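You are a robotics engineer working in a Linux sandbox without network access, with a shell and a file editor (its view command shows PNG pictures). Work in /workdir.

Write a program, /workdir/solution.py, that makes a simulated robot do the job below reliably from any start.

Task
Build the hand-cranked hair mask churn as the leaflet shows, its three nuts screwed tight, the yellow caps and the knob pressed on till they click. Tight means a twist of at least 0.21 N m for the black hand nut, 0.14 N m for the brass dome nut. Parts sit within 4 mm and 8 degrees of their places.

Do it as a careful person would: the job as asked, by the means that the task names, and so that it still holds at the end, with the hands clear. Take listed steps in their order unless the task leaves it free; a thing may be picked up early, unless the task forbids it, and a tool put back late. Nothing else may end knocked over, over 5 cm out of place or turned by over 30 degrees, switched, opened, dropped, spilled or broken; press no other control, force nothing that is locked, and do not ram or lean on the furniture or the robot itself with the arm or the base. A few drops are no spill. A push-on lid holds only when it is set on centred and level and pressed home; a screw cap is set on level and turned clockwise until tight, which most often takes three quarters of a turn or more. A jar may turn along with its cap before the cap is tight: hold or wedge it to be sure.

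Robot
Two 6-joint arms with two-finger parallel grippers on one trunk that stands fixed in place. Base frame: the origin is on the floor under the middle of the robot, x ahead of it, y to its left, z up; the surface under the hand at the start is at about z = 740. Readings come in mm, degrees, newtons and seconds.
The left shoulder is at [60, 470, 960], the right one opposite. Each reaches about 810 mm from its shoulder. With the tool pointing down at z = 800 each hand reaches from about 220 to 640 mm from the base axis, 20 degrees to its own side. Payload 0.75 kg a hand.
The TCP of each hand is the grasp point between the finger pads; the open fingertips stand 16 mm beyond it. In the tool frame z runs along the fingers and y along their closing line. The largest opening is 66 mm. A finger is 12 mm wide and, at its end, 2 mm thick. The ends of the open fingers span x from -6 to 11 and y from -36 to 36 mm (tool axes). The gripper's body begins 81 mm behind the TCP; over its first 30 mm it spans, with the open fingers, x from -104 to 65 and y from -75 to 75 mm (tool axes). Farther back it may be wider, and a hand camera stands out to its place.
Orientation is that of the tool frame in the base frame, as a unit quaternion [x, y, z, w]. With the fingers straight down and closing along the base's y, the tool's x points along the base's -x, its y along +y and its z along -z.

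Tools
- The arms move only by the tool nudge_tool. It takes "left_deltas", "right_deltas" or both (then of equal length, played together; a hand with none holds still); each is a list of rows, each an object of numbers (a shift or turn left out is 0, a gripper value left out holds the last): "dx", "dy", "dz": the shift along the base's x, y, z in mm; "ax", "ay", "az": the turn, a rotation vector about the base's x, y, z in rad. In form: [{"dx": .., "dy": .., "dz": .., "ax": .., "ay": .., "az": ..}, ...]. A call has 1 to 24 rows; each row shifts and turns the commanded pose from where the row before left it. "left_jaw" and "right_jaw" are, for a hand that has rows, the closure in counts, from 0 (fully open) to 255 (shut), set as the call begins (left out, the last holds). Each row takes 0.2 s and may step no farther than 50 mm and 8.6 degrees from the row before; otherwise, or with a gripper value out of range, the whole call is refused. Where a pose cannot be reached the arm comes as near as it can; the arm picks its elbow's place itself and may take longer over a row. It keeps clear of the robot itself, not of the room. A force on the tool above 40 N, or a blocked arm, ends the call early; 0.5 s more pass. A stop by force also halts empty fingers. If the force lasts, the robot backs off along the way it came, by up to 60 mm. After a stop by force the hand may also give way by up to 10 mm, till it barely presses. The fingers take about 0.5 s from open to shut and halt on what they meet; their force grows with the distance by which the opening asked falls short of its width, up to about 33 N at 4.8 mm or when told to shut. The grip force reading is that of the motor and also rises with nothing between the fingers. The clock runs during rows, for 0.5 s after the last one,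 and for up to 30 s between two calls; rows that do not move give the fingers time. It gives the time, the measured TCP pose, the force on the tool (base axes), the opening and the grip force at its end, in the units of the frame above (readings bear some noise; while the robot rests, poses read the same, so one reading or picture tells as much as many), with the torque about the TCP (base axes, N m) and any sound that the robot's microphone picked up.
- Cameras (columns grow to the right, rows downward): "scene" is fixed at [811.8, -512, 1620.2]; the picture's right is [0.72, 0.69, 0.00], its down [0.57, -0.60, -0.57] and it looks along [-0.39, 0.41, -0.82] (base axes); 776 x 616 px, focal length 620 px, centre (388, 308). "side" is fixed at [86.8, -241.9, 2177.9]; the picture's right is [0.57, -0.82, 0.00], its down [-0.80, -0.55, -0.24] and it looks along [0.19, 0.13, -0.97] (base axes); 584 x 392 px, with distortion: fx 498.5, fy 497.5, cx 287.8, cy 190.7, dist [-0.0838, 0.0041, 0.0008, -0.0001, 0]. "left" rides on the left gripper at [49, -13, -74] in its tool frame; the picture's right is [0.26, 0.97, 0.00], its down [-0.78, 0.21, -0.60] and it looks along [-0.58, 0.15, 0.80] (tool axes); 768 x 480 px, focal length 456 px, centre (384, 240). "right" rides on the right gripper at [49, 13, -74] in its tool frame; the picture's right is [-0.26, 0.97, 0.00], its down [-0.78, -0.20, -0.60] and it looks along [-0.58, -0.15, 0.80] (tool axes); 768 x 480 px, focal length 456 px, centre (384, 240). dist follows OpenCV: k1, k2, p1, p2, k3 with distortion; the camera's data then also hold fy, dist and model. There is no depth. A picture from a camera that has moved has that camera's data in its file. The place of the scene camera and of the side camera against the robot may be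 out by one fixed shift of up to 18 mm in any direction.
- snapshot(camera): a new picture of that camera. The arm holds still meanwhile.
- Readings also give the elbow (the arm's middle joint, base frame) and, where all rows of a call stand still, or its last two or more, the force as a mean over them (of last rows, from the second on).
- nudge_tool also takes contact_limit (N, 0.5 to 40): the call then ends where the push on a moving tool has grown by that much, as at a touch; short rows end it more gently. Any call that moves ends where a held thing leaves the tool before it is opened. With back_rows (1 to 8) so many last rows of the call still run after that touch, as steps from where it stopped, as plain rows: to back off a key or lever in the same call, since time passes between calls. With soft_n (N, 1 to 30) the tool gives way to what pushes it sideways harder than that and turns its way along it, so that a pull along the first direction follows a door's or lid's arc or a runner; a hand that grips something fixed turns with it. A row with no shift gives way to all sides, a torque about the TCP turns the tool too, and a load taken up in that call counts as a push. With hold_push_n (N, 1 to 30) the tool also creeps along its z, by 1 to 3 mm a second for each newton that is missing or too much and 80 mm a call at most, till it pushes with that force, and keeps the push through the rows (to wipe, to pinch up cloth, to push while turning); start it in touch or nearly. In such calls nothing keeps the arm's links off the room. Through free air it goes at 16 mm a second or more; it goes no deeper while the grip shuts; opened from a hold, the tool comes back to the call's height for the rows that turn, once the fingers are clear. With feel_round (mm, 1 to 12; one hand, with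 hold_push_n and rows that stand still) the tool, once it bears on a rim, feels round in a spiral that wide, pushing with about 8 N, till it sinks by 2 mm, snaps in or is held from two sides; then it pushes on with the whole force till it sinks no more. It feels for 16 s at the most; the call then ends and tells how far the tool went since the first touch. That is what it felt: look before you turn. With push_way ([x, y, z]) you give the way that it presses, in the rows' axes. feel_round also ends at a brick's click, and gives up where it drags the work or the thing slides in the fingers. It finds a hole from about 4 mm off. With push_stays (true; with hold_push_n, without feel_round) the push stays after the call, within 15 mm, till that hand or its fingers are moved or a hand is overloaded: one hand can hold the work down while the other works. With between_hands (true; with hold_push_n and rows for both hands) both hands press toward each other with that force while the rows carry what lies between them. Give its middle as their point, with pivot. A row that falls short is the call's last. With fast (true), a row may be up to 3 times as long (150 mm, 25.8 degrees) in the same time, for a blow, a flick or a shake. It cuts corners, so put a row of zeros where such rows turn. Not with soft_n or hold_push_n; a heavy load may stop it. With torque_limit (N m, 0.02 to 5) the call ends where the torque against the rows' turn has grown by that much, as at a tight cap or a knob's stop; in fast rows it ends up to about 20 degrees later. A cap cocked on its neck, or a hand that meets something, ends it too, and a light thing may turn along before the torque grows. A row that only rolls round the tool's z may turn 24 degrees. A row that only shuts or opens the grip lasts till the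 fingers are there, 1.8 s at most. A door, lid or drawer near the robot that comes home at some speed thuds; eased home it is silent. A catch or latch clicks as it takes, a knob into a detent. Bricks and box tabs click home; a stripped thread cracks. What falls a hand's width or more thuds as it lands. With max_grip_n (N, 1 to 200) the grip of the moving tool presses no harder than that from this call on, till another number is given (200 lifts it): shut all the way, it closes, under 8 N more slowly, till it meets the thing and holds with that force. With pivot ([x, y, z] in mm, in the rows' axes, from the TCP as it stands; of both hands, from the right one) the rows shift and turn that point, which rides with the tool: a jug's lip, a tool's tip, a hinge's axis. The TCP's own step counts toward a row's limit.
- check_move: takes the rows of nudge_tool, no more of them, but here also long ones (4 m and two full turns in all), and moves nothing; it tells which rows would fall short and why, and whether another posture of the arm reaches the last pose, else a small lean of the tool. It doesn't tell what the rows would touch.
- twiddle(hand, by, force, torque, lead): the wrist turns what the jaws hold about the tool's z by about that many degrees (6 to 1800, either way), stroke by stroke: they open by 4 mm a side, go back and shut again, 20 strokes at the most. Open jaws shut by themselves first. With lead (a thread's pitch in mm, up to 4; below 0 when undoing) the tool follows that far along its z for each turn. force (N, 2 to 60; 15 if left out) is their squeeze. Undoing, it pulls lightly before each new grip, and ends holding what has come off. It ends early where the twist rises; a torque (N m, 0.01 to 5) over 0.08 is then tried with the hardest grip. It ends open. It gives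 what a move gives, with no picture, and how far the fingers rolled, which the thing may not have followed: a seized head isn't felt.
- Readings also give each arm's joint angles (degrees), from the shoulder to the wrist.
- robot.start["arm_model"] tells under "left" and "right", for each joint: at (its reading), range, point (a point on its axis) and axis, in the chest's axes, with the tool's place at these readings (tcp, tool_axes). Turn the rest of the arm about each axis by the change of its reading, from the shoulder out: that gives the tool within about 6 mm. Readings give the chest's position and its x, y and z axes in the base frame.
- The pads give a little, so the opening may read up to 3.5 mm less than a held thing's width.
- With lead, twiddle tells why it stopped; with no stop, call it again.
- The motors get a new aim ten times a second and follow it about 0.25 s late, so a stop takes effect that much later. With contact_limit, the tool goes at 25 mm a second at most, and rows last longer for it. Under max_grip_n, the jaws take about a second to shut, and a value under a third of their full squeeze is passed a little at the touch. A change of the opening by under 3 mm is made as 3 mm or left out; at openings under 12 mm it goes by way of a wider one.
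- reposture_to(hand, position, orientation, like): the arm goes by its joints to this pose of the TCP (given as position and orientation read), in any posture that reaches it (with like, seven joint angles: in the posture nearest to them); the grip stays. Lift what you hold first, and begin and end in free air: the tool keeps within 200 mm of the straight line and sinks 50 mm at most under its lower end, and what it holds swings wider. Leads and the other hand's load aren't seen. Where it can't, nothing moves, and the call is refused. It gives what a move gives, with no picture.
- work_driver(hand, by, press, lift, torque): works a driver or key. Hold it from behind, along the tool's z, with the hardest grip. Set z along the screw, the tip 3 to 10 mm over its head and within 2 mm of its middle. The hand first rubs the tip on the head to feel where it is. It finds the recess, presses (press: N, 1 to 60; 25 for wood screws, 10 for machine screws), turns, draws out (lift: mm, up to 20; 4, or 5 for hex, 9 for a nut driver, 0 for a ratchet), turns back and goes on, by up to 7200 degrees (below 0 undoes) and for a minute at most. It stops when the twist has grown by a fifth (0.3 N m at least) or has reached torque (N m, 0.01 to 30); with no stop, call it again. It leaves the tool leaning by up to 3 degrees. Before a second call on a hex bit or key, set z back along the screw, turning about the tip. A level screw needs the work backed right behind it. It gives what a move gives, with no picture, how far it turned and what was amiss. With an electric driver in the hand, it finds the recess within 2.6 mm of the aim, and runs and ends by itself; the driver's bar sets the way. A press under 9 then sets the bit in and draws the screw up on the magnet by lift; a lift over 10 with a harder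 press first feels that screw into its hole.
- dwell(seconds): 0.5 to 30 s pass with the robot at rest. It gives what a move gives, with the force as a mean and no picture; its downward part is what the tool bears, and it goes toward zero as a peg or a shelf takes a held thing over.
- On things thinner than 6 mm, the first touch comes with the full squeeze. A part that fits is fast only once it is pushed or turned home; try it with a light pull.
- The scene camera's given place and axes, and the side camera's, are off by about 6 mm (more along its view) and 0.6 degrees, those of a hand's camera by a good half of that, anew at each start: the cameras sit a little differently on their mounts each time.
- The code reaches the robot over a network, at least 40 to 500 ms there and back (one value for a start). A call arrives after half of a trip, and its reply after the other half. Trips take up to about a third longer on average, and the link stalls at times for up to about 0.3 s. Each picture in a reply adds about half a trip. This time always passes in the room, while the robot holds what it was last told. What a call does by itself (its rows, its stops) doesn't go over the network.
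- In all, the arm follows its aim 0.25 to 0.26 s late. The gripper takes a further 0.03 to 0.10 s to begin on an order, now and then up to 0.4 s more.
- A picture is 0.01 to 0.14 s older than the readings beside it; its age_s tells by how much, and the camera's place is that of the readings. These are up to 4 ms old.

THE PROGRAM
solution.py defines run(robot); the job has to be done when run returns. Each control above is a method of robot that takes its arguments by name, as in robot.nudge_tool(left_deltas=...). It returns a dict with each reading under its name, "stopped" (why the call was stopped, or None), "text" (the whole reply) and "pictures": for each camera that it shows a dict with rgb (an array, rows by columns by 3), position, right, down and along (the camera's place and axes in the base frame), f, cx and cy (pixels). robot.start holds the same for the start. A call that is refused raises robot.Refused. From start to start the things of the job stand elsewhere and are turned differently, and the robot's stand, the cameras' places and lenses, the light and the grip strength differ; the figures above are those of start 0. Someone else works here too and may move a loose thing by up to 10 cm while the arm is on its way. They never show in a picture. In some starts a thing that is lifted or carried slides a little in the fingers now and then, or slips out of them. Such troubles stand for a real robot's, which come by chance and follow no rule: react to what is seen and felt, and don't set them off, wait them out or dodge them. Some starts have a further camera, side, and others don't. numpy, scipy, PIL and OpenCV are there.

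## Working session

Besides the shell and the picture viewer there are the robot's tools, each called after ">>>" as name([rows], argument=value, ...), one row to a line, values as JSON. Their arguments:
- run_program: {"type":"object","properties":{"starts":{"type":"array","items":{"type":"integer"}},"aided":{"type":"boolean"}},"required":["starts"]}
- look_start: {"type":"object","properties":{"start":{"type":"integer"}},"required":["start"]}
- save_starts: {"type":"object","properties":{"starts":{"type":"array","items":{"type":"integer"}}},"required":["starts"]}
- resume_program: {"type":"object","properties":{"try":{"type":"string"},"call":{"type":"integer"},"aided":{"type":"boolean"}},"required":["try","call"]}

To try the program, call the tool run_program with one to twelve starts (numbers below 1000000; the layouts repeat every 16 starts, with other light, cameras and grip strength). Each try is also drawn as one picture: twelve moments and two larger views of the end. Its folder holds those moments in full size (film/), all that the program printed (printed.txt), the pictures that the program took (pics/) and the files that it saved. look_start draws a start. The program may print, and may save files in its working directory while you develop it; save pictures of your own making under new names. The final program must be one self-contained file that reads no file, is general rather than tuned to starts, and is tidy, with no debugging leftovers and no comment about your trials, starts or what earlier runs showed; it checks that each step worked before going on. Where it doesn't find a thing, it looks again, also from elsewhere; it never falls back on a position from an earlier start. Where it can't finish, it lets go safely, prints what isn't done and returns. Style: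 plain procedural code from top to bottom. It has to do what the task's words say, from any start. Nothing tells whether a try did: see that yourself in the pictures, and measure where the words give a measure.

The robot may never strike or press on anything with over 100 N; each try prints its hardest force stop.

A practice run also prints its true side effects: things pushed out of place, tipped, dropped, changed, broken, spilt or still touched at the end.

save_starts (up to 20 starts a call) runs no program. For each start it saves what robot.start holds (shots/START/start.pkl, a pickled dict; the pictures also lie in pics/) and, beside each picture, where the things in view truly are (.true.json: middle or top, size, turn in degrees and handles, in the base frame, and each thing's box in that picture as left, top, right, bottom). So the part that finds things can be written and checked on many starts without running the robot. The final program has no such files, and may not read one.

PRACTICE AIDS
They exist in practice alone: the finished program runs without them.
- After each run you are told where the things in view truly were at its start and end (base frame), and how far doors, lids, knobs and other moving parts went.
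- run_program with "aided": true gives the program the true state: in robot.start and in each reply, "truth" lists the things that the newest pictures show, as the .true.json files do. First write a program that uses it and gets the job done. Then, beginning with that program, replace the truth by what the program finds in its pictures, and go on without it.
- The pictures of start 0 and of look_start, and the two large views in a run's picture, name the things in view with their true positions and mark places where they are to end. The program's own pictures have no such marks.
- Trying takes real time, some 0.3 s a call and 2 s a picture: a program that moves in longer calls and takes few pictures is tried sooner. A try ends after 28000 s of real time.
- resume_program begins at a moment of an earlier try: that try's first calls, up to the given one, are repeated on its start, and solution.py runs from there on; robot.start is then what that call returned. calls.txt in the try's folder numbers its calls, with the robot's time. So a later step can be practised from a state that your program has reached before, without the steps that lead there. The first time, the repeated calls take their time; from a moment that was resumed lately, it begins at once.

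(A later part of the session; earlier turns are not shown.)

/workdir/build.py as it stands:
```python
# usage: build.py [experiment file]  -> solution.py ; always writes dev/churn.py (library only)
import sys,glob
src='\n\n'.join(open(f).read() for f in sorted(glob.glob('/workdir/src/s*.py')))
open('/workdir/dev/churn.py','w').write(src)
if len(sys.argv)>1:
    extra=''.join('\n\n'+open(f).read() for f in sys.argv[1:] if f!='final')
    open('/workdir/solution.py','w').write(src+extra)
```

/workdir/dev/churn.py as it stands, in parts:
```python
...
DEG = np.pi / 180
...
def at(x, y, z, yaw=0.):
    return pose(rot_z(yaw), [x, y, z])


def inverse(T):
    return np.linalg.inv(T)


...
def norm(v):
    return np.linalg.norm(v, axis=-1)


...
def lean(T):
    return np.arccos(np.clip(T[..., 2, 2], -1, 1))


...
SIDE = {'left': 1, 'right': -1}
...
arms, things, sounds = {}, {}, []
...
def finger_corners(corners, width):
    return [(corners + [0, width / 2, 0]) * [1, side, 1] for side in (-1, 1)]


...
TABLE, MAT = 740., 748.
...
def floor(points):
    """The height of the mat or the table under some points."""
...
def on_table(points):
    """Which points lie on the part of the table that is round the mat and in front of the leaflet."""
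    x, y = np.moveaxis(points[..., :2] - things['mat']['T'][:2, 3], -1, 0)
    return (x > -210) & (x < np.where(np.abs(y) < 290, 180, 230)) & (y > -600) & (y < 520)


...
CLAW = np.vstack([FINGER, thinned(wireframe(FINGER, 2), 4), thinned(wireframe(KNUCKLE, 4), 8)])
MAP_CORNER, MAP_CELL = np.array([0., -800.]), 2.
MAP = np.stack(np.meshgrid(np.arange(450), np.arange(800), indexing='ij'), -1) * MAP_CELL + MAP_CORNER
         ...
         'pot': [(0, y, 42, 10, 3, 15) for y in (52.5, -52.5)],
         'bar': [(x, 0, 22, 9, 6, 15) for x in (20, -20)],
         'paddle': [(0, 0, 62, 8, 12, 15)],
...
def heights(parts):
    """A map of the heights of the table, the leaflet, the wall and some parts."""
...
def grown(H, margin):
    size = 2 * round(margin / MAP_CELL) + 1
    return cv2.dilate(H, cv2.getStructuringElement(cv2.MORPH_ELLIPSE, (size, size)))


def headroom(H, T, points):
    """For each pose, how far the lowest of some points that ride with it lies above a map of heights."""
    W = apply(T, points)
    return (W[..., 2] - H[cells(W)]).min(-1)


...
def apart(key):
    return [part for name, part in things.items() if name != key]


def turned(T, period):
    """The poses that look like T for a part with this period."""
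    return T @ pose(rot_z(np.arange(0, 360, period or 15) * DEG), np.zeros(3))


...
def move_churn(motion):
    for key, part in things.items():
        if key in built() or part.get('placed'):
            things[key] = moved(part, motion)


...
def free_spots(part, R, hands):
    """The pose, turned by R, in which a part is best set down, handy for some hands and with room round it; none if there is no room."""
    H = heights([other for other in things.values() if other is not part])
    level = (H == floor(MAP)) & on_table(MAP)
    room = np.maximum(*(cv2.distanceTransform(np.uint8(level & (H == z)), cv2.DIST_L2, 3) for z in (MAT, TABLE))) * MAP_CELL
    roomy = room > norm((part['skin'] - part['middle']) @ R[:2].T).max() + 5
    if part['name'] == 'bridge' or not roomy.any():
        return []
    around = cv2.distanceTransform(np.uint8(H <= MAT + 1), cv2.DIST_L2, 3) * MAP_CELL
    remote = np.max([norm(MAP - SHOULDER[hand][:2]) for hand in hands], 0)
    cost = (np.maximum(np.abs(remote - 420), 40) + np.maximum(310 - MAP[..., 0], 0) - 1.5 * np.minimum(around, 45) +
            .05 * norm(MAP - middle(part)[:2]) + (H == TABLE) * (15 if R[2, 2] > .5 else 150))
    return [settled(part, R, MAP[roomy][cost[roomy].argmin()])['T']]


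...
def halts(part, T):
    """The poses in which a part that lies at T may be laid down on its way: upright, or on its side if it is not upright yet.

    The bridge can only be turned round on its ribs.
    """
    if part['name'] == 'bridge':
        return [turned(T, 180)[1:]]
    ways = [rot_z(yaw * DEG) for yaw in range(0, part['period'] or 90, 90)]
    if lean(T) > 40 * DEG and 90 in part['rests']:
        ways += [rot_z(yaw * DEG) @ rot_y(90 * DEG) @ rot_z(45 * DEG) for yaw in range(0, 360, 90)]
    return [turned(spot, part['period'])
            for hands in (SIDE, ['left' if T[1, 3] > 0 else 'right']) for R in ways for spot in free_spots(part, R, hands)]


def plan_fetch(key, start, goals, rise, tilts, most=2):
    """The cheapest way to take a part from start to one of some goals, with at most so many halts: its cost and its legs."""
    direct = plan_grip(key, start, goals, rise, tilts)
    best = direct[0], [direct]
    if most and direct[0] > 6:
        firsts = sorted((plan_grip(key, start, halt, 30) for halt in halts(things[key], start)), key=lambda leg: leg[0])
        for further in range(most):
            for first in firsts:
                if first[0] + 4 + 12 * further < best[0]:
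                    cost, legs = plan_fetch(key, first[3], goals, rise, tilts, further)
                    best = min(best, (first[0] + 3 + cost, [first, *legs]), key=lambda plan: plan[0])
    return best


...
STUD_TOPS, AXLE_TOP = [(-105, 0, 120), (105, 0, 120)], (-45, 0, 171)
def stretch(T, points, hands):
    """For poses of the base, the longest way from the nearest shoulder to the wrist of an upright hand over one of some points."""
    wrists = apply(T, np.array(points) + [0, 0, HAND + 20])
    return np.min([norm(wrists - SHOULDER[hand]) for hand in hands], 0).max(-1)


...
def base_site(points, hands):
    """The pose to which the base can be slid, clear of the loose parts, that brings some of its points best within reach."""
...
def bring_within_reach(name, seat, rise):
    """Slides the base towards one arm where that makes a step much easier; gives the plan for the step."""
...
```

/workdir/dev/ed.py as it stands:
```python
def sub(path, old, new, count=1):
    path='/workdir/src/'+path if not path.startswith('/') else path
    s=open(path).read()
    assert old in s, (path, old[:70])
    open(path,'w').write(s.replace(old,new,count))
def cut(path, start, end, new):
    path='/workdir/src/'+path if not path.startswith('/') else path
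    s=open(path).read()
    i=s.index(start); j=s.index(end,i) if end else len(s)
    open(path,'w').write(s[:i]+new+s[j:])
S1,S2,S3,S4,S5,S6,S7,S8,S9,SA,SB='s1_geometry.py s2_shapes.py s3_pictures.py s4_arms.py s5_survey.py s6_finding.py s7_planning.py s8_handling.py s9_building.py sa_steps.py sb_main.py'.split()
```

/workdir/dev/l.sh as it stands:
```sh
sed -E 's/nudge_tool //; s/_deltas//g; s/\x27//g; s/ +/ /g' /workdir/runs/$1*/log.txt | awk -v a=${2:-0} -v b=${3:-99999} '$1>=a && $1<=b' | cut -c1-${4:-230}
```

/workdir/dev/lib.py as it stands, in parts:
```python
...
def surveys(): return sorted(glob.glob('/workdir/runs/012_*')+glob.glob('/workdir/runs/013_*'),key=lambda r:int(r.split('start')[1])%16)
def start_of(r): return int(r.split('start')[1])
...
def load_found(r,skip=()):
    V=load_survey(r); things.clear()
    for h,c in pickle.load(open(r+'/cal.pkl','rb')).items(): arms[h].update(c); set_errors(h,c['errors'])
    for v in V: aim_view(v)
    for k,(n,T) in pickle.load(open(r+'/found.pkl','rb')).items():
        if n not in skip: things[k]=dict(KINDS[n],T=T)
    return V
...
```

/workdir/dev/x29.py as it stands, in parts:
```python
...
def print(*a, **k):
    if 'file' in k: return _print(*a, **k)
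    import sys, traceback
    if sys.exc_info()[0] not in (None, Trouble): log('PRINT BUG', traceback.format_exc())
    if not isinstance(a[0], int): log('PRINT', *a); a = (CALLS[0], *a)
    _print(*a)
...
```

```bash
cd /workdir/dev; export OMP_NUM_THREADS=1; cat ed.py; grep -n "free_spots\|def settled" churn.py; grep -n "def settled" -A14 churn.py
```

```text
def sub(path, old, new, count=1):
    path='/workdir/src/'+path if not path.startswith('/') else path
    s=open(path).read()
    assert old in s, (path, old[:70])
    open(path,'w').write(s.replace(old,new,count))
def cut(path, start, end, new):
    path='/workdir/src/'+path if not path.startswith('/') else path
    s=open(path).read()
    i=s.index(start); j=s.index(end,i) if end else len(s)
    open(path,'w').write(s[:i]+new+s[j:])
S1,S2,S3,S4,S5,S6,S7,S8,S9,SA,SB='s1_geometry.py s2_shapes.py s3_pictures.py s4_arms.py s5_survey.py s6_finding.py s7_planning.py s8_handling.py s9_building.py sa_steps.py sb_main.py'.split()
807:def settled(part, R, xy):
1605:def free_spots(part, R, hands):
1641:        spots = [spot for yaw in range(0, 360, 45) for spot in free_spots(part, rot_z(yaw * DEG) @ tipped, [hand])]
1681:            for hands in (SIDE, ['left' if T[1, 3] > 0 else 'right']) for R in ways for spot in free_spots(part, R, hands)]
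2147:    upright = [turned(spot, 0) for spot in free_spots(part, np.eye(3), [hand])]
807:def settled(part, R, xy):
808-    """A part with its middle over xy, turned by R and lowered onto what lies beneath."""
809-    T = pose(R, np.r_[xy[:2], 0] - R @ part['middle'])
810-    skin = apply(T, part['skin'])
811-    ground = TABLE if part['name'] == 'mat' else floor(skin) + 8 * (part['name'] == 'bridge') * on_ribs(skin)
812-    return dict(part, T=shifted(T, UP * (ground - skin[:, 2]).max()))
813-
814-
815-def attitudes(part):
816-    """The ways in which a part can rest on level ground."""
817-    found = []
818-    for tilt in part['rests'] + part['falls'] * part.get('fallen', False):
819-        period = 360 if tilt % 180 else 360 / part['teeth'] if 'teeth' in part else part['period']
820-        count = int(period * DEG * min(part['size'], 150) / 5) + 1
821-        found += [rot_z(k * period * DEG / count) @ rot_y(tilt * DEG) @ rot_z(spin * DEG)
```

```bash
cd /workdir/dev; export OMP_NUM_THREADS=1; cat > /tmp/e.py <<'E'
import sys; sys.path.insert(0,'/workdir/dev')
from ed import *
cut(S8,'def free_spots(','    if part[\'name\'] == \'bridge\' or not roomy','''def free_spots(part, R, hands, tight=False):
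    """The pose, turned by R, in which a part is best set down, handy for some hands; none if there is no room.

    It leaves the part room to turn round, unless a tight fit will do.
    """
    H = heights([other for other in things.values() if other is not part])
    level = (H == floor(MAP)) & on_table(MAP)
    room = np.maximum(*(cv2.distanceTransform(np.uint8(level & (H == z)), cv2.DIST_L2, 3) for z in (MAT, TABLE))) * MAP_CELL
    footprint = (part['skin'] - part['middle']) @ R[:2].T
    if tight:
        hull = cv2.convexHull(np.int32(footprint[:, ::-1] / MAP_CELL + 64.5))
        roomy = cv2.erode(np.uint8(room > 6), cv2.fillConvexPoly(np.zeros((129, 129), np.uint8), hull, 1)) > 0
    else:
        roomy = room > norm(footprint).max() + 5
''')
cut(S8,"    return [turned(spot, part['period'])\n",'\n\ndef plan_fetch','''    choices = [(SIDE, False), (['left' if T[1, 3] > 0 else 'right'], False)] + [(SIDE, True)] * int(part['size'] > 30)
    return [turned(spot, part['period']) for choice in choices for R in ways for spot in free_spots(part, R, *choice)]
''')
sub(S7,"'bar': [(x, 0, 22, 9, 6, 15) for x in (20, -20)],","'bar': [(x, 0, z, 9, 6, 15) for z in (22, 26) for x in (20, -20)],")
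E
python3 /tmp/e.py; python3 ../build.py; python3 t_b1.py 0
cat > t_b3.py <<'E'
from lib import *
import time
for i in sys.argv[1:]:
    r=surveys()[int(i)]; load_found(r); things['base']['seat']=np.eye(4)
    for h in SIDE: arms[h].update(force=np.zeros(3),held=None,width=66)
    points=[AXLE_TOP,*STUD_TOPS]; site,now=base_site(points,SIDE),stretch(things['base']['T'],points,SIDE)
    if now>575 and stretch(site,points,SIDE)<now-4: move_churn(site@inverse(things['base']['T']))
    things['pot'].update(T=things['base']['T']@at(25,0,18),seat=at(25,0,18))
    note=[]
    def sl(goal): note.append(goal[:2,3].round()); move_churn(goal@inverse(things['base']['T']))
    C.slide_base=sl; t=time.time()
    cost,legs,key=bring_within_reach('bar',at(25,0,21.7),91)
    s=''
    for l in legs:
        if len(l)>1:
            T=l[3]@l[2]; fingers=np.vstack(finger_corners(CLAW,18)); Ha=heights(apart('bar'))
            s+=f' | {l[1]} {l[0]:.1f} tilt {np.degrees(np.arctan2(-l[2][2,0],-l[2][2,2]))*0+180-lean(T)/DEG:.0f} z {l[2][2,3]:.0f} to {l[3][:2,3].round()} room {[round(float(headroom(grown(Ha,m),T,fingers))) for m in (0,2,4,6,8)]}'
    print(i,start_of(r)%16,note,round(cost,1),s,round(time.time()-t),flush=True)
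E
python3 t_b3.py 0 1 2 3 4 5 6 7 > /tmp/b1.txt & python3 t_b3.py 8 9 10 11 12 13 14 15 > /tmp/b2.txt; wait; cat /tmp/b1.txt /tmp/b2.txt
```

```text
left site [466.39 -43.3  748.06] 90.01211657385925 636.510965882498 0.16975707879108146
(np.float64(2.964615762185173), 'left') 0.3341350555419922
right site [ 466.39 -111.3   748.06] 90.01211657385925 560.3036108868197 0.29086985989900493
(inf,) 0.32472801208496094
halt [366. 126. 748.] 0.0 (np.float64(0.20990162299300166), 'left') (np.float64(3.987980346025101), 'left')
halt [366. 126. 748.] 90.0 (np.float64(0.3759891657606309), 'left') (np.float64(4.736139904269291), 'left')
halt [380. 204. 748.] 0.0 (np.float64(0.4188130039314825), 'left') (np.float64(4.043135043010187), 'left')
halt [380. 204. 748.] 90.0 (np.float64(0.5313224730021122), 'left') (inf,)
halt [362. 124. 748.] 0.0 (np.float64(0.21758209432953887), 'left') (np.float64(3.9958010529241097), 'left')
halt [284.   0. 740.] 90.0 (np.float64(0.21629466068968342), 'left') (np.float64(0.8813569771289658), 'right')
0 0 [] 3.5  | left 3.5 tilt 25 z 43 to [466. -26.] room [4, 4, 4, 3, 3] 0
1 1 [] 3.2  | left 3.2 tilt 20 z 39 to [458.  -1.] room [2, 1, 1, -3, -6] 0
2 2 [] 1.9  | left 1.9 tilt 25 z 43 to [460.   3.] room [4, 4, 4, 3, 3] 0
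3 3 [] 3.7  | left 3.7 tilt 25 z 43 to [516.  15.] room [4, 4, 3, -2, -5] 0
4 4 [] 2.3  | left 2.3 tilt 25 z 43 to [464. -14.] room [4, 4, 4, 3, 0] 0
5 4 [] 2.2  | left 2.2 tilt 25 z 43 to [463. -14.] room [5, 4, 4, 4, 3] 0
6 5 [] 2.2  | left 2.2 tilt 20 z 39 to [461.   1.] room [2, 1, 1, -3, -6] 0
7 6 [] 2.2  | left 2.2 tilt 25 z 43 to [461.  -4.] room [4, 4, 4, 4, 3] 0
8 7 [] 4.9  | left 4.9 tilt 30 z 43 to [508. -15.] room [2, 1, 1, 0, -3] 0
9 8 [] 2.7  | left 2.7 tilt 25 z 43 to [463. -20.] room [5, 4, 4, 4, 3] 0
10 9 [] 2.6  | left 2.6 tilt 20 z 39 to [424. -14.] room [2, 2, 1, -5, -6] 0
11 10 [] 3.3  | left 3.3 tilt 20 z 39 to [463. -14.] room [2, 2, 1, -5, -6] 0
12 11 [] 4.6  | left 4.6 tilt 25 z 43 to [482. -13.] room [4, 4, 4, 3, 0] 0
13 13 [] 1.3  | left 1.3 tilt 20 z 39 to [463.  17.] room [10, 2, 1, -2, -6] 0
14 14 [] 3.7  | left 3.7 tilt 25 z 43 to [462. -15.] room [4, 4, 4, 4, 3] 0
15 15 [] 5.6  | left 5.6 tilt 15 z 41 to [462.  -2.] room [2, 1, 0, -1, -7] 2
```

```bash
cd /workdir; export OMP_NUM_THREADS=1; sh dev/b.sh dev/x29.py; mkdir -p /tmp/dry; cp dev/churn.py dev/lib.py dev/t_dry.py /tmp/dry/; sed -i "s#sys.path.insert(0,'/workdir/dev')#sys.path.insert(0,'/tmp/dry')#" /tmp/dry/lib.py; cd /tmp/dry; nohup nice -n 19 python3 t_dry.py 0 1 2 3 4 6 8 9 10 11 12 13 14 > /tmp/d0.txt 2>&1 &
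```

```text
ok <function run at 0x7fdd4a018680>
```

>>> run_program(starts=[48,63], aided=true)

```text
start 48: the program ran to its end; ended at 734 s after 302 calls; force stops 0; side effects: none; picture: runs/045_start48/film.png
truly, at the start (base frame, mm): churn base middle [493.0, -90.0, 808.0], turned -90.0 degrees; enamel pot middle [550.0, 132.0, 783.0], turned -90.0 degrees; pivot bar middle [575.0, 382.0, 760.0], turned -171.0 degrees; wire paddle middle [428.0, 110.0, 800.0], turned -90.0 degrees; black sleeve middle [408.0, 260.0, 789.0], turned -90.0 degrees; brass bush middle [301.0, 92.0, 755.0], turned -146.0 degrees; small gear middle [595.0, -396.0, 754.0], turned 134.0 degrees; wire paddle middle [417.0, 388.0, 753.0], turned -169.0 degrees; black sleeve middle [343.0, 260.0, 789.0], turned -90.0 degrees; brass bush middle [288.0, 185.0, 751.0], turned -28.0 degrees; small gear middle [486.0, -400.0, 754.0], turned -90.0 degrees; green bridge middle [353.0, -90.0, 791.0], turned -90.0 degrees; steel collar middle [291.0, -276.0, 749.0], turned 91.0 degrees; big gear middle [590.0, -311.0, 770.0], turned 84.0 degrees; crank arm middle [446.0, -306.0, 761.0], turned 177.0 degrees; yellow shaft cap middle [447.0, -510.0, 747.0], turned -101.0 degrees
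truly, at the end (base frame, mm): churn base middle [460.0, -51.0, 808.0], turned -89.0 degrees; enamel pot middle [460.0, -25.0, 801.0], turned -118.0 degrees; pivot bar middle [362.0, 129.0, 768.0], turned -165.0 degrees; wire paddle middle [428.0, 110.0, 800.0], turned -90.0 degrees; black sleeve middle [408.0, 260.0, 789.0], turned -90.0 degrees; brass bush middle [301.0, 92.0, 755.0], turned -146.0 degrees; small gear middle [595.0, -396.0, 754.0], turned 134.0 degrees; wire paddle middle [417.0, 388.0, 753.0], turned -169.0 degrees; black sleeve middle [343.0, 260.0, 789.0], turned -90.0 degrees; brass bush middle [288.0, 185.0, 751.0], turned -28.0 degrees; small gear middle [486.0, -400.0, 754.0], turned -90.0 degrees; green bridge middle [353.0, -90.0, 791.0], turned -90.0 degrees; steel collar middle [291.0, -276.0, 749.0], turned 91.0 degrees; big gear middle [442.0, -246.0, 770.0], turned -24.0 degrees; crank arm middle [446.0, -306.0, 761.0], turned 177.0 degrees; yellow shaft cap middle [447.0, -510.0, 747.0], turned -101.0 degrees
139 SETTLE 0 0 True [-0.2 -0.7  1.9]
168 SETTLE 2.2 0 True [-2.8 -0.5  1.9]
189 SETTLE -2.2 0 True [2.2 0.5 4.3]
209 SETTLE 0 2.5 False [ 2.7  4.  52.3]
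228 SETTLE 0 0 False [ 0.5 -1.1  6.4]
246 upset big gear 2.7662298604924165
275 found big gear 0.79 [ 464.2 -255.2  766.7] tilt 130 was [ 460.  -248.   792.6]
275 topple big gear (np.float64(1.8076023528740848), 'right')
301 found big gear 0.72 [ 447.4 -247.3  770.3] tilt 0 was [ 460. -248.  797.]
301 UPRIGHT big gear

start 63: the program ran to its end; ended at 600 s after 242 calls; force stops 0; side effects: none; picture: runs/045_start63/film.png
truly, at the start (base frame, mm): churn base middle [493.0, 10.0, 808.0], turned -90.0 degrees; enamel pot middle [486.0, 231.0, 783.0], turned 125.0 degrees; pivot bar middle [308.0, 427.0, 766.0], turned 140.0 degrees; wire paddle middle [312.0, 261.0, 800.0], turned -61.0 degrees; black sleeve middle [408.0, 360.0, 789.0], turned -90.0 degrees; brass bush middle [279.0, 194.0, 753.0], turned -97.0 degrees; small gear middle [325.0, -257.0, 754.0], turned 4.0 degrees; wire paddle middle [608.0, 439.0, 792.0], turned 168.0 degrees; black sleeve middle [343.0, 360.0, 789.0], turned -90.0 degrees; brass bush middle [497.0, 401.0, 755.0], turned 93.0 degrees; small gear middle [553.0, -353.0, 754.0], turned -25.0 degrees; green bridge middle [348.0, 24.0, 791.0], turned -99.0 degrees; steel collar middle [489.0, -208.0, 752.0], turned -103.0 degrees; big gear middle [593.0, -199.0, 770.0], turned 105.0 degrees; crank arm middle [403.0, -195.0, 761.0], turned -90.0 degrees; yellow shaft cap middle [587.0, -417.0, 747.0], turned -49.0 degrees
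truly, at the end (base frame, mm): churn base middle [462.0, -22.0, 808.0], turned -90.0 degrees; enamel pot middle [462.0, 3.0, 801.0], turned 52.0 degrees; pivot bar middle [356.0, 202.0, 768.0], turned 0.0 degrees; wire paddle middle [312.0, 261.0, 800.0], turned -61.0 degrees; black sleeve middle [408.0, 360.0, 789.0], turned -90.0 degrees; brass bush middle [279.0, 194.0, 753.0], turned -97.0 degrees; small gear middle [325.0, -257.0, 754.0], turned 4.0 degrees; wire paddle middle [608.0, 439.0, 792.0], turned 168.0 degrees; black sleeve middle [343.0, 360.0, 789.0], turned -90.0 degrees; brass bush middle [497.0, 401.0, 755.0], turned 92.0 degrees; small gear middle [509.0, -340.0, 754.0], turned -68.0 degrees; green bridge middle [348.0, 24.0, 791.0], turned -99.0 degrees; steel collar middle [489.0, -208.0, 752.0], turned -104.0 degrees; big gear middle [593.0, -199.0, 770.0], turned 105.0 degrees; crank arm middle [403.0, -195.0, 761.0], turned -90.0 degrees; yellow shaft cap middle [587.0, -417.0, 747.0], turned -49.0 degrees
75 Trouble: the pot is not where it was.
87 found pot 0.73 [529.  310.9 781.9] tilt 1 was [478.6 230.6 782.4]
148 SETTLE 0 0 False [0.8 1.4 4.2]
171 SETTLE 2.2 0 False [-0.6  4.1 12.9]
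174 Traceback (most recent call last):
  File "solution.py", line 2390, in run
    goal = aim(hand, 'base', seat @ at(x, y, 0), entry)
  File "solution.py", line 2305, in g
    s = before(*a, **k); r = f(*a, **k); after(s, r, *a, **k); return r
                             ~^^^^^^^^^
  File "solution.py", line 1917, in aim
    raise Trouble(f'the {arm["held"]} has swung too far in the fingers')
<run_path>.Trouble: the bar has swung too far in the fingers

187 upset gear 5.635324354116455
218 found gear 0.75 [ 499.4 -342.1  770.8] tilt 90 was [ 500.  -342.   770.8]
218 topple gear (np.float64(0.5198833063739476), 'right')
241 found gear 0.81 [ 501.2 -341.3  754.4] tilt 0 was [ 500.  -342.   778.1]
241 UPRIGHT gear
241 upset nut inf
242 UPRIGHT nut
```

```bash
cd /workdir; cat /tmp/d0.txt; sh dev/l.sh 045_start63 118 176 230
```

```text
0 0 [] 74 {'rows': 4036, 'calls': 571, 'strokes': 6} [466,-51,90] pot:L25 bar:L25 pad:L35 pad:L-40 <<claw -4 line_up<close_in<pick<pick_>> sle:L10 sle:R10 sle:L15 bri:R15 [471,-23,100] nut:R-5 nut:L-0 nut:R-25 nut:R-0 col:R-30 bus:L30 bus:L-30 gea:R15 gea:R-35 cap:R25 cap:R30 big:R15 cra:R15 [467,-83,90] dom:R-35 dom:R-0 kno:R50
1 1 [] 81 {'rows': 4009, 'calls': 573, 'strokes': 12} [458,-26,90] pot:L15 <<claw -57 line_up<close_in<slide_base<slide_>> bar:L20 pad:L25 pad:L20 sle:L5 sle:R10 sle:L10 [458,74,90] bri:L15 nut:R-0 nut:L-0 [453,14,90] nut:R-0 col:R15 bus:L20 bus:L10 gea:R-35 gea:R10 gea:L15 cap:R25 cap:R50 big:R20 cra:R20 [453,-66,90] dom:R-0 kno:R50
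2 2 [] 45 {'rows': 3718, 'calls': 546, 'strokes': 18} [460,-22,90] pot:L20 bar:L25 pad:L25 pad:L20 sle:L5 sle:R10 sle:L5 bri:L35 nut:R20 nut:L-0 nut:R-30 nut:R-0 col:R-25 bus:L25 bus:L20 gea:R15 gea:R20 cap:R20 cap:R30 big:R10 cra:R15 [452,-66,90] dom:R-0 kno:R50
3 3 [] 68 {'rows': 4755, 'calls': 623, 'strokes': 24} [516,40,-90] pot:L25 bar:L25 pad:L25 pad:L35 sle:L10 sle:L5 sle:R20 [536,-72,-80] bri:L-0 bri:R30 [532,-76,-90] nut:R-0 [524,72,-90] nut:L-0 col:L35 bus:L25 bus:L20 gea:R40 gea:R40 cap:R45 cap:R40 big:R20 big:L15 cra:R10 cra:L15 [508,-228,-90] dom:R-0 kno:R-100 kno:R45
4 4 [] 65 {'rows': 3878, 'calls': 552, 'strokes': 30} [464,-39,90] pot:L20 bar:L25 pad:L30 pad:L20 <<claw -4 line_up<close_in<pick<pick_>> sle:L5 sle:R10 sle:L10 bri:R25 nut:R-0 nut:L-0 nut:R-0 col:R10 bus:L30 bus:L-45 gea:R15 gea:R-30 cap:R20 cap:R-110 cap:R50 big:R15 cra:R10 [460,-75,90] dom:R-0 kno:R-110 kno:R50
6 5 [] 50 {'rows': 4066, 'calls': 565, 'strokes': 36} [462,-24,90] pot:L20 bar:L20 pad:L30 pad:L20 <<claw -7 travel<close_in<pick<pick_>> sle:L5 sle:R10 sle:L10 bri:L35 nut:R5 nut:L-0 nut:R-35 nut:R-0 col:R10 bus:L30 bus:L-30 <<claw -6 line_up<close_in<pick<pick_>> gea:R15 gea:R10 gea:L20 cap:R20 cap:R30 big:R15 [457,72,90] cra:R25 [457,-72,90] dom:R-0 kno:R50
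8 7 [] 79 {'rows': 4188, 'calls': 593, 'strokes': 42} [508,-40,90] pot:L25 bar:L30 pad:L35 pad:L30 sle:L10 sle:R10 sle:L20 bri:R25 [508,24,100] nut:R-0 nut:L-0 [504,-45,90] nut:R-35 nut:R-0 <<claw -2 go<nudge<close_in<tighten>> col:R25 bus:R35 bus:L30 gea:R15 gea:R-30 cap:R25 cap:R30 big:R15 big:R20 cra:R20 [500,-129,90] dom:R-0 kno:R75 kno:R50
9 8 [] 60 {'rows': 3923, 'calls': 572, 'strokes': 48} [463,-45,90] pot:L25 bar:L25 pad:R30 pad:L25 sle:L5 sle:R10 sle:L10 bri:R15 [467,-21,100] nut:R-5 nut:L-0 nut:R-0 col:R15 bus:R25 bus:L20 gea:R15 gea:R-30 cap:R25 cap:R30 big:R10 big:R15 cra:R15 [460,-73,90] dom:R-0 kno:R80 kno:R50
10 9 [] 31 {'rows': 3435, 'calls': 501, 'strokes': 54} [424,-39,90] pot:L15 bar:L20 pad:L25 pad:L15 sle:L-0 sle:R10 sle:L5 bri:R25 nut:R-15 nut:L-0 <<claw -5 line_up<close_in<pick<pick_>> nut:R-0 col:R40 bus:L25 bus:L15 gea:R10 gea:R15 cap:R15 cap:R20 big:R10 cra:R10 dom:R-0 kno:R50
11 10 [] 47 {'rows': 3749, 'calls': 538, 'strokes': 60} [463,-39,90] pot:L20 bar:L20 pad:L30 pad:L20 <<claw -3 line_up<close_in<pick<pick_>> sle:L5 sle:R10 sle:L10 bri:L30 nut:R-0 nut:L-0 nut:R-30 nut:R-0 col:R-25 bus:L30 bus:L20 gea:R15 gea:R20 cap:R20 cap:R30 big:R15 cra:R10 [459,-75,90] dom:R-0 kno:R50
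12 11 [] 58 {'rows': 3904, 'calls': 565, 'strokes': 66} [482,-38,90] pot:L25 bar:L25 pad:L30 pad:L25 <<claw -2 line_up<close_in<pick<pick_>> sle:L5 sle:R10 sle:L15 bri:R15 [458,-10,90] nut:R-0 nut:L-0 nut:R-25 nut:R-0 <<claw -11 line_up<close_in<pick<pick_>> col:R10 bus:L25 bus:L15 gea:R15 gea:R-30 cap:R25 cap:R30 big:R20 cra:R20 [453,-70,90] dom:R-0 kno:R50
13 13 [] 60 {'rows': 4311, 'calls': 593, 'strokes': 72} [463,42,-90] pot:L15 bar:L20 pad:L20 <<claw -8 travel<close_in<pick<pick_>> pad:L20 <<claw -3 line_up<close_in<pick<pick_>> sle:L5 sle:L-0 sle:R15 [463,70,-90] bri:L5 <<claw -2 line_up<close_in<pick<pick_>> [459,10,-90] nut:R-0 nut:R-10 nut:L-0 col:R35 bus:L-35 bus:R-40 gea:R25 gea:R20 cap:R25 cap:R20 big:R10 big:L20 cra:R35 [460,70,-90] dom:R-0 dom:L-0 kno:R50
14 14 [] 50 {'rows': 3677, 'calls': 534, 'strokes': 78} [463,-40,90] pot:L20 bar:L25 pad:L30 <<claw -2 line_up<close_in<pick<pick_>> pad:L20 sle:L5 sle:R10 sle:L10 bri:R30 nut:R-0 nut:L-0 nut:R-0 col:R10 bus:L30 bus:L25 gea:R15 gea:R20 cap:R20 cap:R30 big:R15 cra:R10 [463,-80,90] dom:R-0 kno:R-90 kno:R50
118 part bar True 0.85 [-0.6 0.2 -0. ] [-0.1 -0.2 -0.1] at [444.2 157.3 -2.4] tool [18.5 13.9 90.1]
119 {left: 5, left_jaw: 185} t=296 l p=[326. 412.8 838.1] F=[-4.4 0.5 0.8] w=17.8 g=0.0 
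120 {left: 4} t=298 l p=[328.8 416. 812. ] F=[ 0.7 -0.2 2.4] w=17.8 g=0.0 
121 {left: 7} t=300 l p=[328.1 414.7 797.7] F=[0.2 0.2 1.6] w=17.8 g=0.0 
122 {left: 2} t=301 l p=[328.2 414.7 790.1] F=[ 0.8 -0.5 2.3] w=17.8 g=0.1 
123 {left: 1, max_grip_n: 200, left_jaw: 255} t=302 l p=[328.4 415.1 789.9] F=[3.3 1.3 6.4] w=4.6 g=33.1 
124 {left: 6} t=305 l p=[328.3 414.4 829.7] F=[-1.2 -1.1 -4.7] w=4.6 g=33.2 
125 {left: 6} t=307 l p=[327.6 413.4 905.2] F=[ 0.5 -0.1 -4.7] w=4.6 g=32.7 
126 {left: 24} t=312 l p=[460.3 201.2 939.5] F=[-6.3 4.3 -2.2] w=4.6 g=33.1 
127 {left: 23} t=318 l p=[405.4 -31.9 930.2] F=[-7.1 10.6 -2.2] w=4.6 g=33.1 
128 {left: 4} t=320 l p=[411. -28.7 912.3] F=[ 8.2 -11.6 0.2] w=4.6 g=33.0 
129 grip True (np.float64(0.94), 122) [-0.2 0.3 -0. ] [-0.1 -0.1 0.5]
129 churn True (np.float64(0.6), 253) [ 0.3 0.1 -0.2] [-0. -0.1 -0. ] z -0.5
130 {left: 5} t=324 l p=[458.3 27.7 900.8] F=[-1.2 0.5 -3.1] w=4.6 g=33.0 
131 {left: 11} t=327 l p=[457.6 20.8 880.4] F=[-7.7 8.1 -1.6] w=4.6 g=33.4 
132 {left: 12} t=331 l p=[460.5 21.8 889. ] F=[-5.4 5.6 -0.9] w=4.6 g=32.9 
133 {left: 12} t=334 l p=[460.2 22.1 889. ] F=[ 2. -2.3 2.5] w=4.6 g=33.0 
134 {left: 12} t=337 l p=[459.2 23.6 885.8] F=[-6.1 5.5 -1.6] w=4.6 g=32.5 
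134 hover 74 [-0.4 -0.3 73.1]
135 grip True (np.float64(0.96), 123) [-0. 0. 0.1] [ 0. 0. -0.]
135 churn True (np.float64(0.67), 275) [-0.5 -0.4 0.3] [-0. 0. -0.] z -0.3
135 aimed bar left [-0.8 0.1 72.8] mine [ 25.8 -0.2 114.5] yaw 179.9 tilt 0.2 true [ 26. -1. 115.] yaw 0.0 tilt 0 z [ 95. 135.] | host | cam [ -3.6 -20.8 121.9]
136 {left: 8} t=342 l p=[462. 25.1 894.5] F=[ 8.6 -8.5 -0.7] w=4.6 g=33.0 
137 {left: 7} t=344 l p=[461.6 25.9 880.4] F=[0.1 0.4 2. ] w=4.6 g=32.7 
138 {left: 4} t=346 l p=[462.3 31.9 881.6] F=[ 8.5 -7.3 -1.6] w=4.6 g=32.9 
139 {left: 9} t=349 l p=[459.7 23.9 871.4] F=[-6.6 7.3 -1.1] w=4.6 g=33.1 
139 dip [-0.5 0.7 58.4] [-6.6 7.3 -1.1]
139 lower 60 True [-0.5 0.7 58.4] [-6.6 7.3 -1.1]
139 lower 60 True [-0.5 0.7 58.4] [-6.6 7.3 -1.1]
140 {left: 4} t=350 l p=[461.5 22.6 864.6] F=[ 2.3 -1.9 1.4] w=4.6 g=33.5 
141 {left: 4} t=352 l p=[460.9 23.1 856.2] F=[ 2.2 -3. 1.2] w=4.6 g=32.7 
142 {left: 4} t=354 l p=[461.4 23.1 850.1] F=[ 0.3 -1.5 1.9] w=4.6 g=32.5 
143 {left: 4} t=355 l p=[461.1 23. 843.4] F=[-1. 1.8 0.9] w=4.6 g=32.3 
144 {left: 4} t=357 l p=[459.1 24.8 833. ] F=[-6.8 6.8 0.8] w=4.6 g=32.5 
145 {left: 4} t=359 l p=[462. 24. 827.2] F=[ 0.9 -0.2 1.5] w=4.6 g=33.1 
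146 {left: 4} t=360 l p=[461.4 23.5 821. ] F=[ 0.3 -0.5 1.5] w=4.6 g=33.1 
147 {left: 4} t=362 l p=[460.9 23.5 816.8] F=[-0.8 1.4 5.8] w=4.6 g=32.9 
148 {left: 3} t=363 l p=[460.9 23.5 816.8] F=[-6.4 5.2 4.9] w=4.6 g=33.3 
148 lower 0.5 False [0.8 1.4 4.2] [-6.4 5.2 4.9]
148 SETTLE 0 0 False [0.8 1.4 4.2]
149 {left: 12} t=367 l p=[462.2 22.3 896.5] F=[ 0.8 -0.1 -4.3] w=4.6 g=32.9 
150 {left: 6} t=369 l p=[405.2 -34.9 909.3] F=[-7. 9.9 -2.2] w=4.6 g=33.4 
151 grip True (np.float64(0.93), 123) [0.1 0. 0.1] [-0. 0.2 -0. ]
151 churn True (np.float64(0.76), 257) [-0.1 -1.4 -0.7] [-0.2 0.2 -0.1] z -1.0
152 {left: 5} t=373 l p=[462.9 23.1 902.5] F=[ 9.2 -9.4 -0.5] w=4.6 g=32.9 
153 {left: 11} t=376 l p=[457.4 18.1 883.8] F=[-3.1 3.4 0.9] w=4.6 g=32.9 
154 {left: 12} t=380 l p=[458.6 19.5 885.6] F=[-5. 3.3 -0.3] w=4.6 g=33.2 
154 hover 74 [ 0. -0.7 73.5]
155 grip True (np.float64(0.96), 124) [-0.1 -0. -0. ] [ 0.1 -0.1 -0. ]
155 churn True (np.float64(0.74), 271) [ 0.2 -0. -0.3] [-0. 0. 0.] z -1.3
155 aimed bar left [-0.1 -0.9 73.8] mine [ 22.8 0.8 115.5] yaw 180.0 tilt 0.3 true [ 22. 0. 114.] yaw 0.0 tilt 1 z [ 94. 134.] | host | cam [ -4. -21.1 121.9]
156 {left: 9} t=385 l p=[462. 23.2 892.4] F=[ 9.1 -8.4 -0.4] w=4.6 g=32.9 
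157 {left: 6} t=387 l p=[462.1 23. 877.8] F=[-0.2 -0.3 2.1] w=4.6 g=33.0 
158 {left: 4} t=388 l p=[463.4 29.4 878.5] F=[ 8.5 -8.5 -0.6] w=4.6 g=32.8 
159 {left: 8} t=391 l p=[464. 24. 872.] F=[-6.3 8.7 1.5] w=4.6 g=33.2 
159 dip [-4.1 5. 60.5] [-6.3 8.7 1.5]
159 lower 60 False [-4.1 5. 60.5] [-6.3 8.7 1.5]
160 {left: 24} t=396 l p=[459.3 20.3 870.4] F=[ 5.3 -5.6 1.8] w=4.6 g=33.0 
160 rub [-0.8 -0.3 58.8] [ 5.3 -5.6 1.8]
160 lower 60 True [-0.8 -0.3 58.8] [ 5.3 -5.6 1.8]
161 {left: 4} t=398 l p=[461.6 20.3 866.1] F=[ 1.3 -0.3 4.2] w=4.6 g=32.9 
162 {left: 4} t=400 l p=[461.9 20.7 860.5] F=[-2. 3.4 3.3] w=4.6 g=32.7 
163 {left: 4} t=401 l p=[461.6 21.6 854. ] F=[ 2.4 -1.5 3.8] w=4.6 g=32.7 
164 {left: 4} t=403 l p=[462.2 21.2 849.7] F=[ 0.9 -0.8 4.1] w=4.6 g=33.4 
165 {left: 4} t=405 l p=[462. 21.9 844.8] F=[0.4 0.3 3.5] w=4.6 g=32.7 
166 {left: 4} t=406 l p=[462.6 21.4 840.9] F=[1. 0.4 4.1] w=4.6 g=33.0 
167 {left: 4} t=408 l p=[462.5 21.2 835.8] F=[0.6 1.4 3.3] w=4.6 g=33.2 
168 {left: 4} t=410 l p=[462.4 21.2 831.7] F=[0.2 1.3 4.3] w=4.6 g=33.2 
169 {left: 4} t=411 l p=[462.2 21.2 829.2] F=[0.2 1. 3.2] w=4.6 g=33.5 
170 {left: 4} t=413 l p=[462.2 21.5 824.7] F=[-0.5 2.1 4.4] w=4.6 g=32.9 
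171 {left: 4} t=415 l p=[464. 21.1 824.4] F=[ 2. 0.4 11.7] w=4.6 g=33.0 
171 lower 0.5 False [-0.6 4.1 12.9] [ 2. 0.4 11.7]
171 SETTLE 2.2 0 False [-0.6 4.1 12.9]
172 {left: 9} t=417 l p=[463.7 19.9 895.9] F=[ 1.7 -1.7 -5. ] w=4.6 g=32.6 
173 {left: 5} t=419 l p=[406.3 -29.7 909.6] F=[-7.1 10.2 -1.9] w=4.6 g=32.4 
174 grip True (np.float64(0.84), 224) [ 20.8 -0.5 -20.7] [-1.1 46.3 -1.9]
174 churn True (np.float64(0.59), 194) [-0.8 -0.5 1. ] [ 0.2 -0.2 -0. ] z -0.3
174 Traceback (most recent call last):
175 {left: 24} t=430 l p=[346. 105.8 874.9] F=[ 0.3 -0.2 1.1] w=4.6 g=33.4 
176 {left: 24} t=435 l p=[341.8 184.3 818.4] F=[-1.4 0.9 1. ] w=4.6 g=33.1 
```

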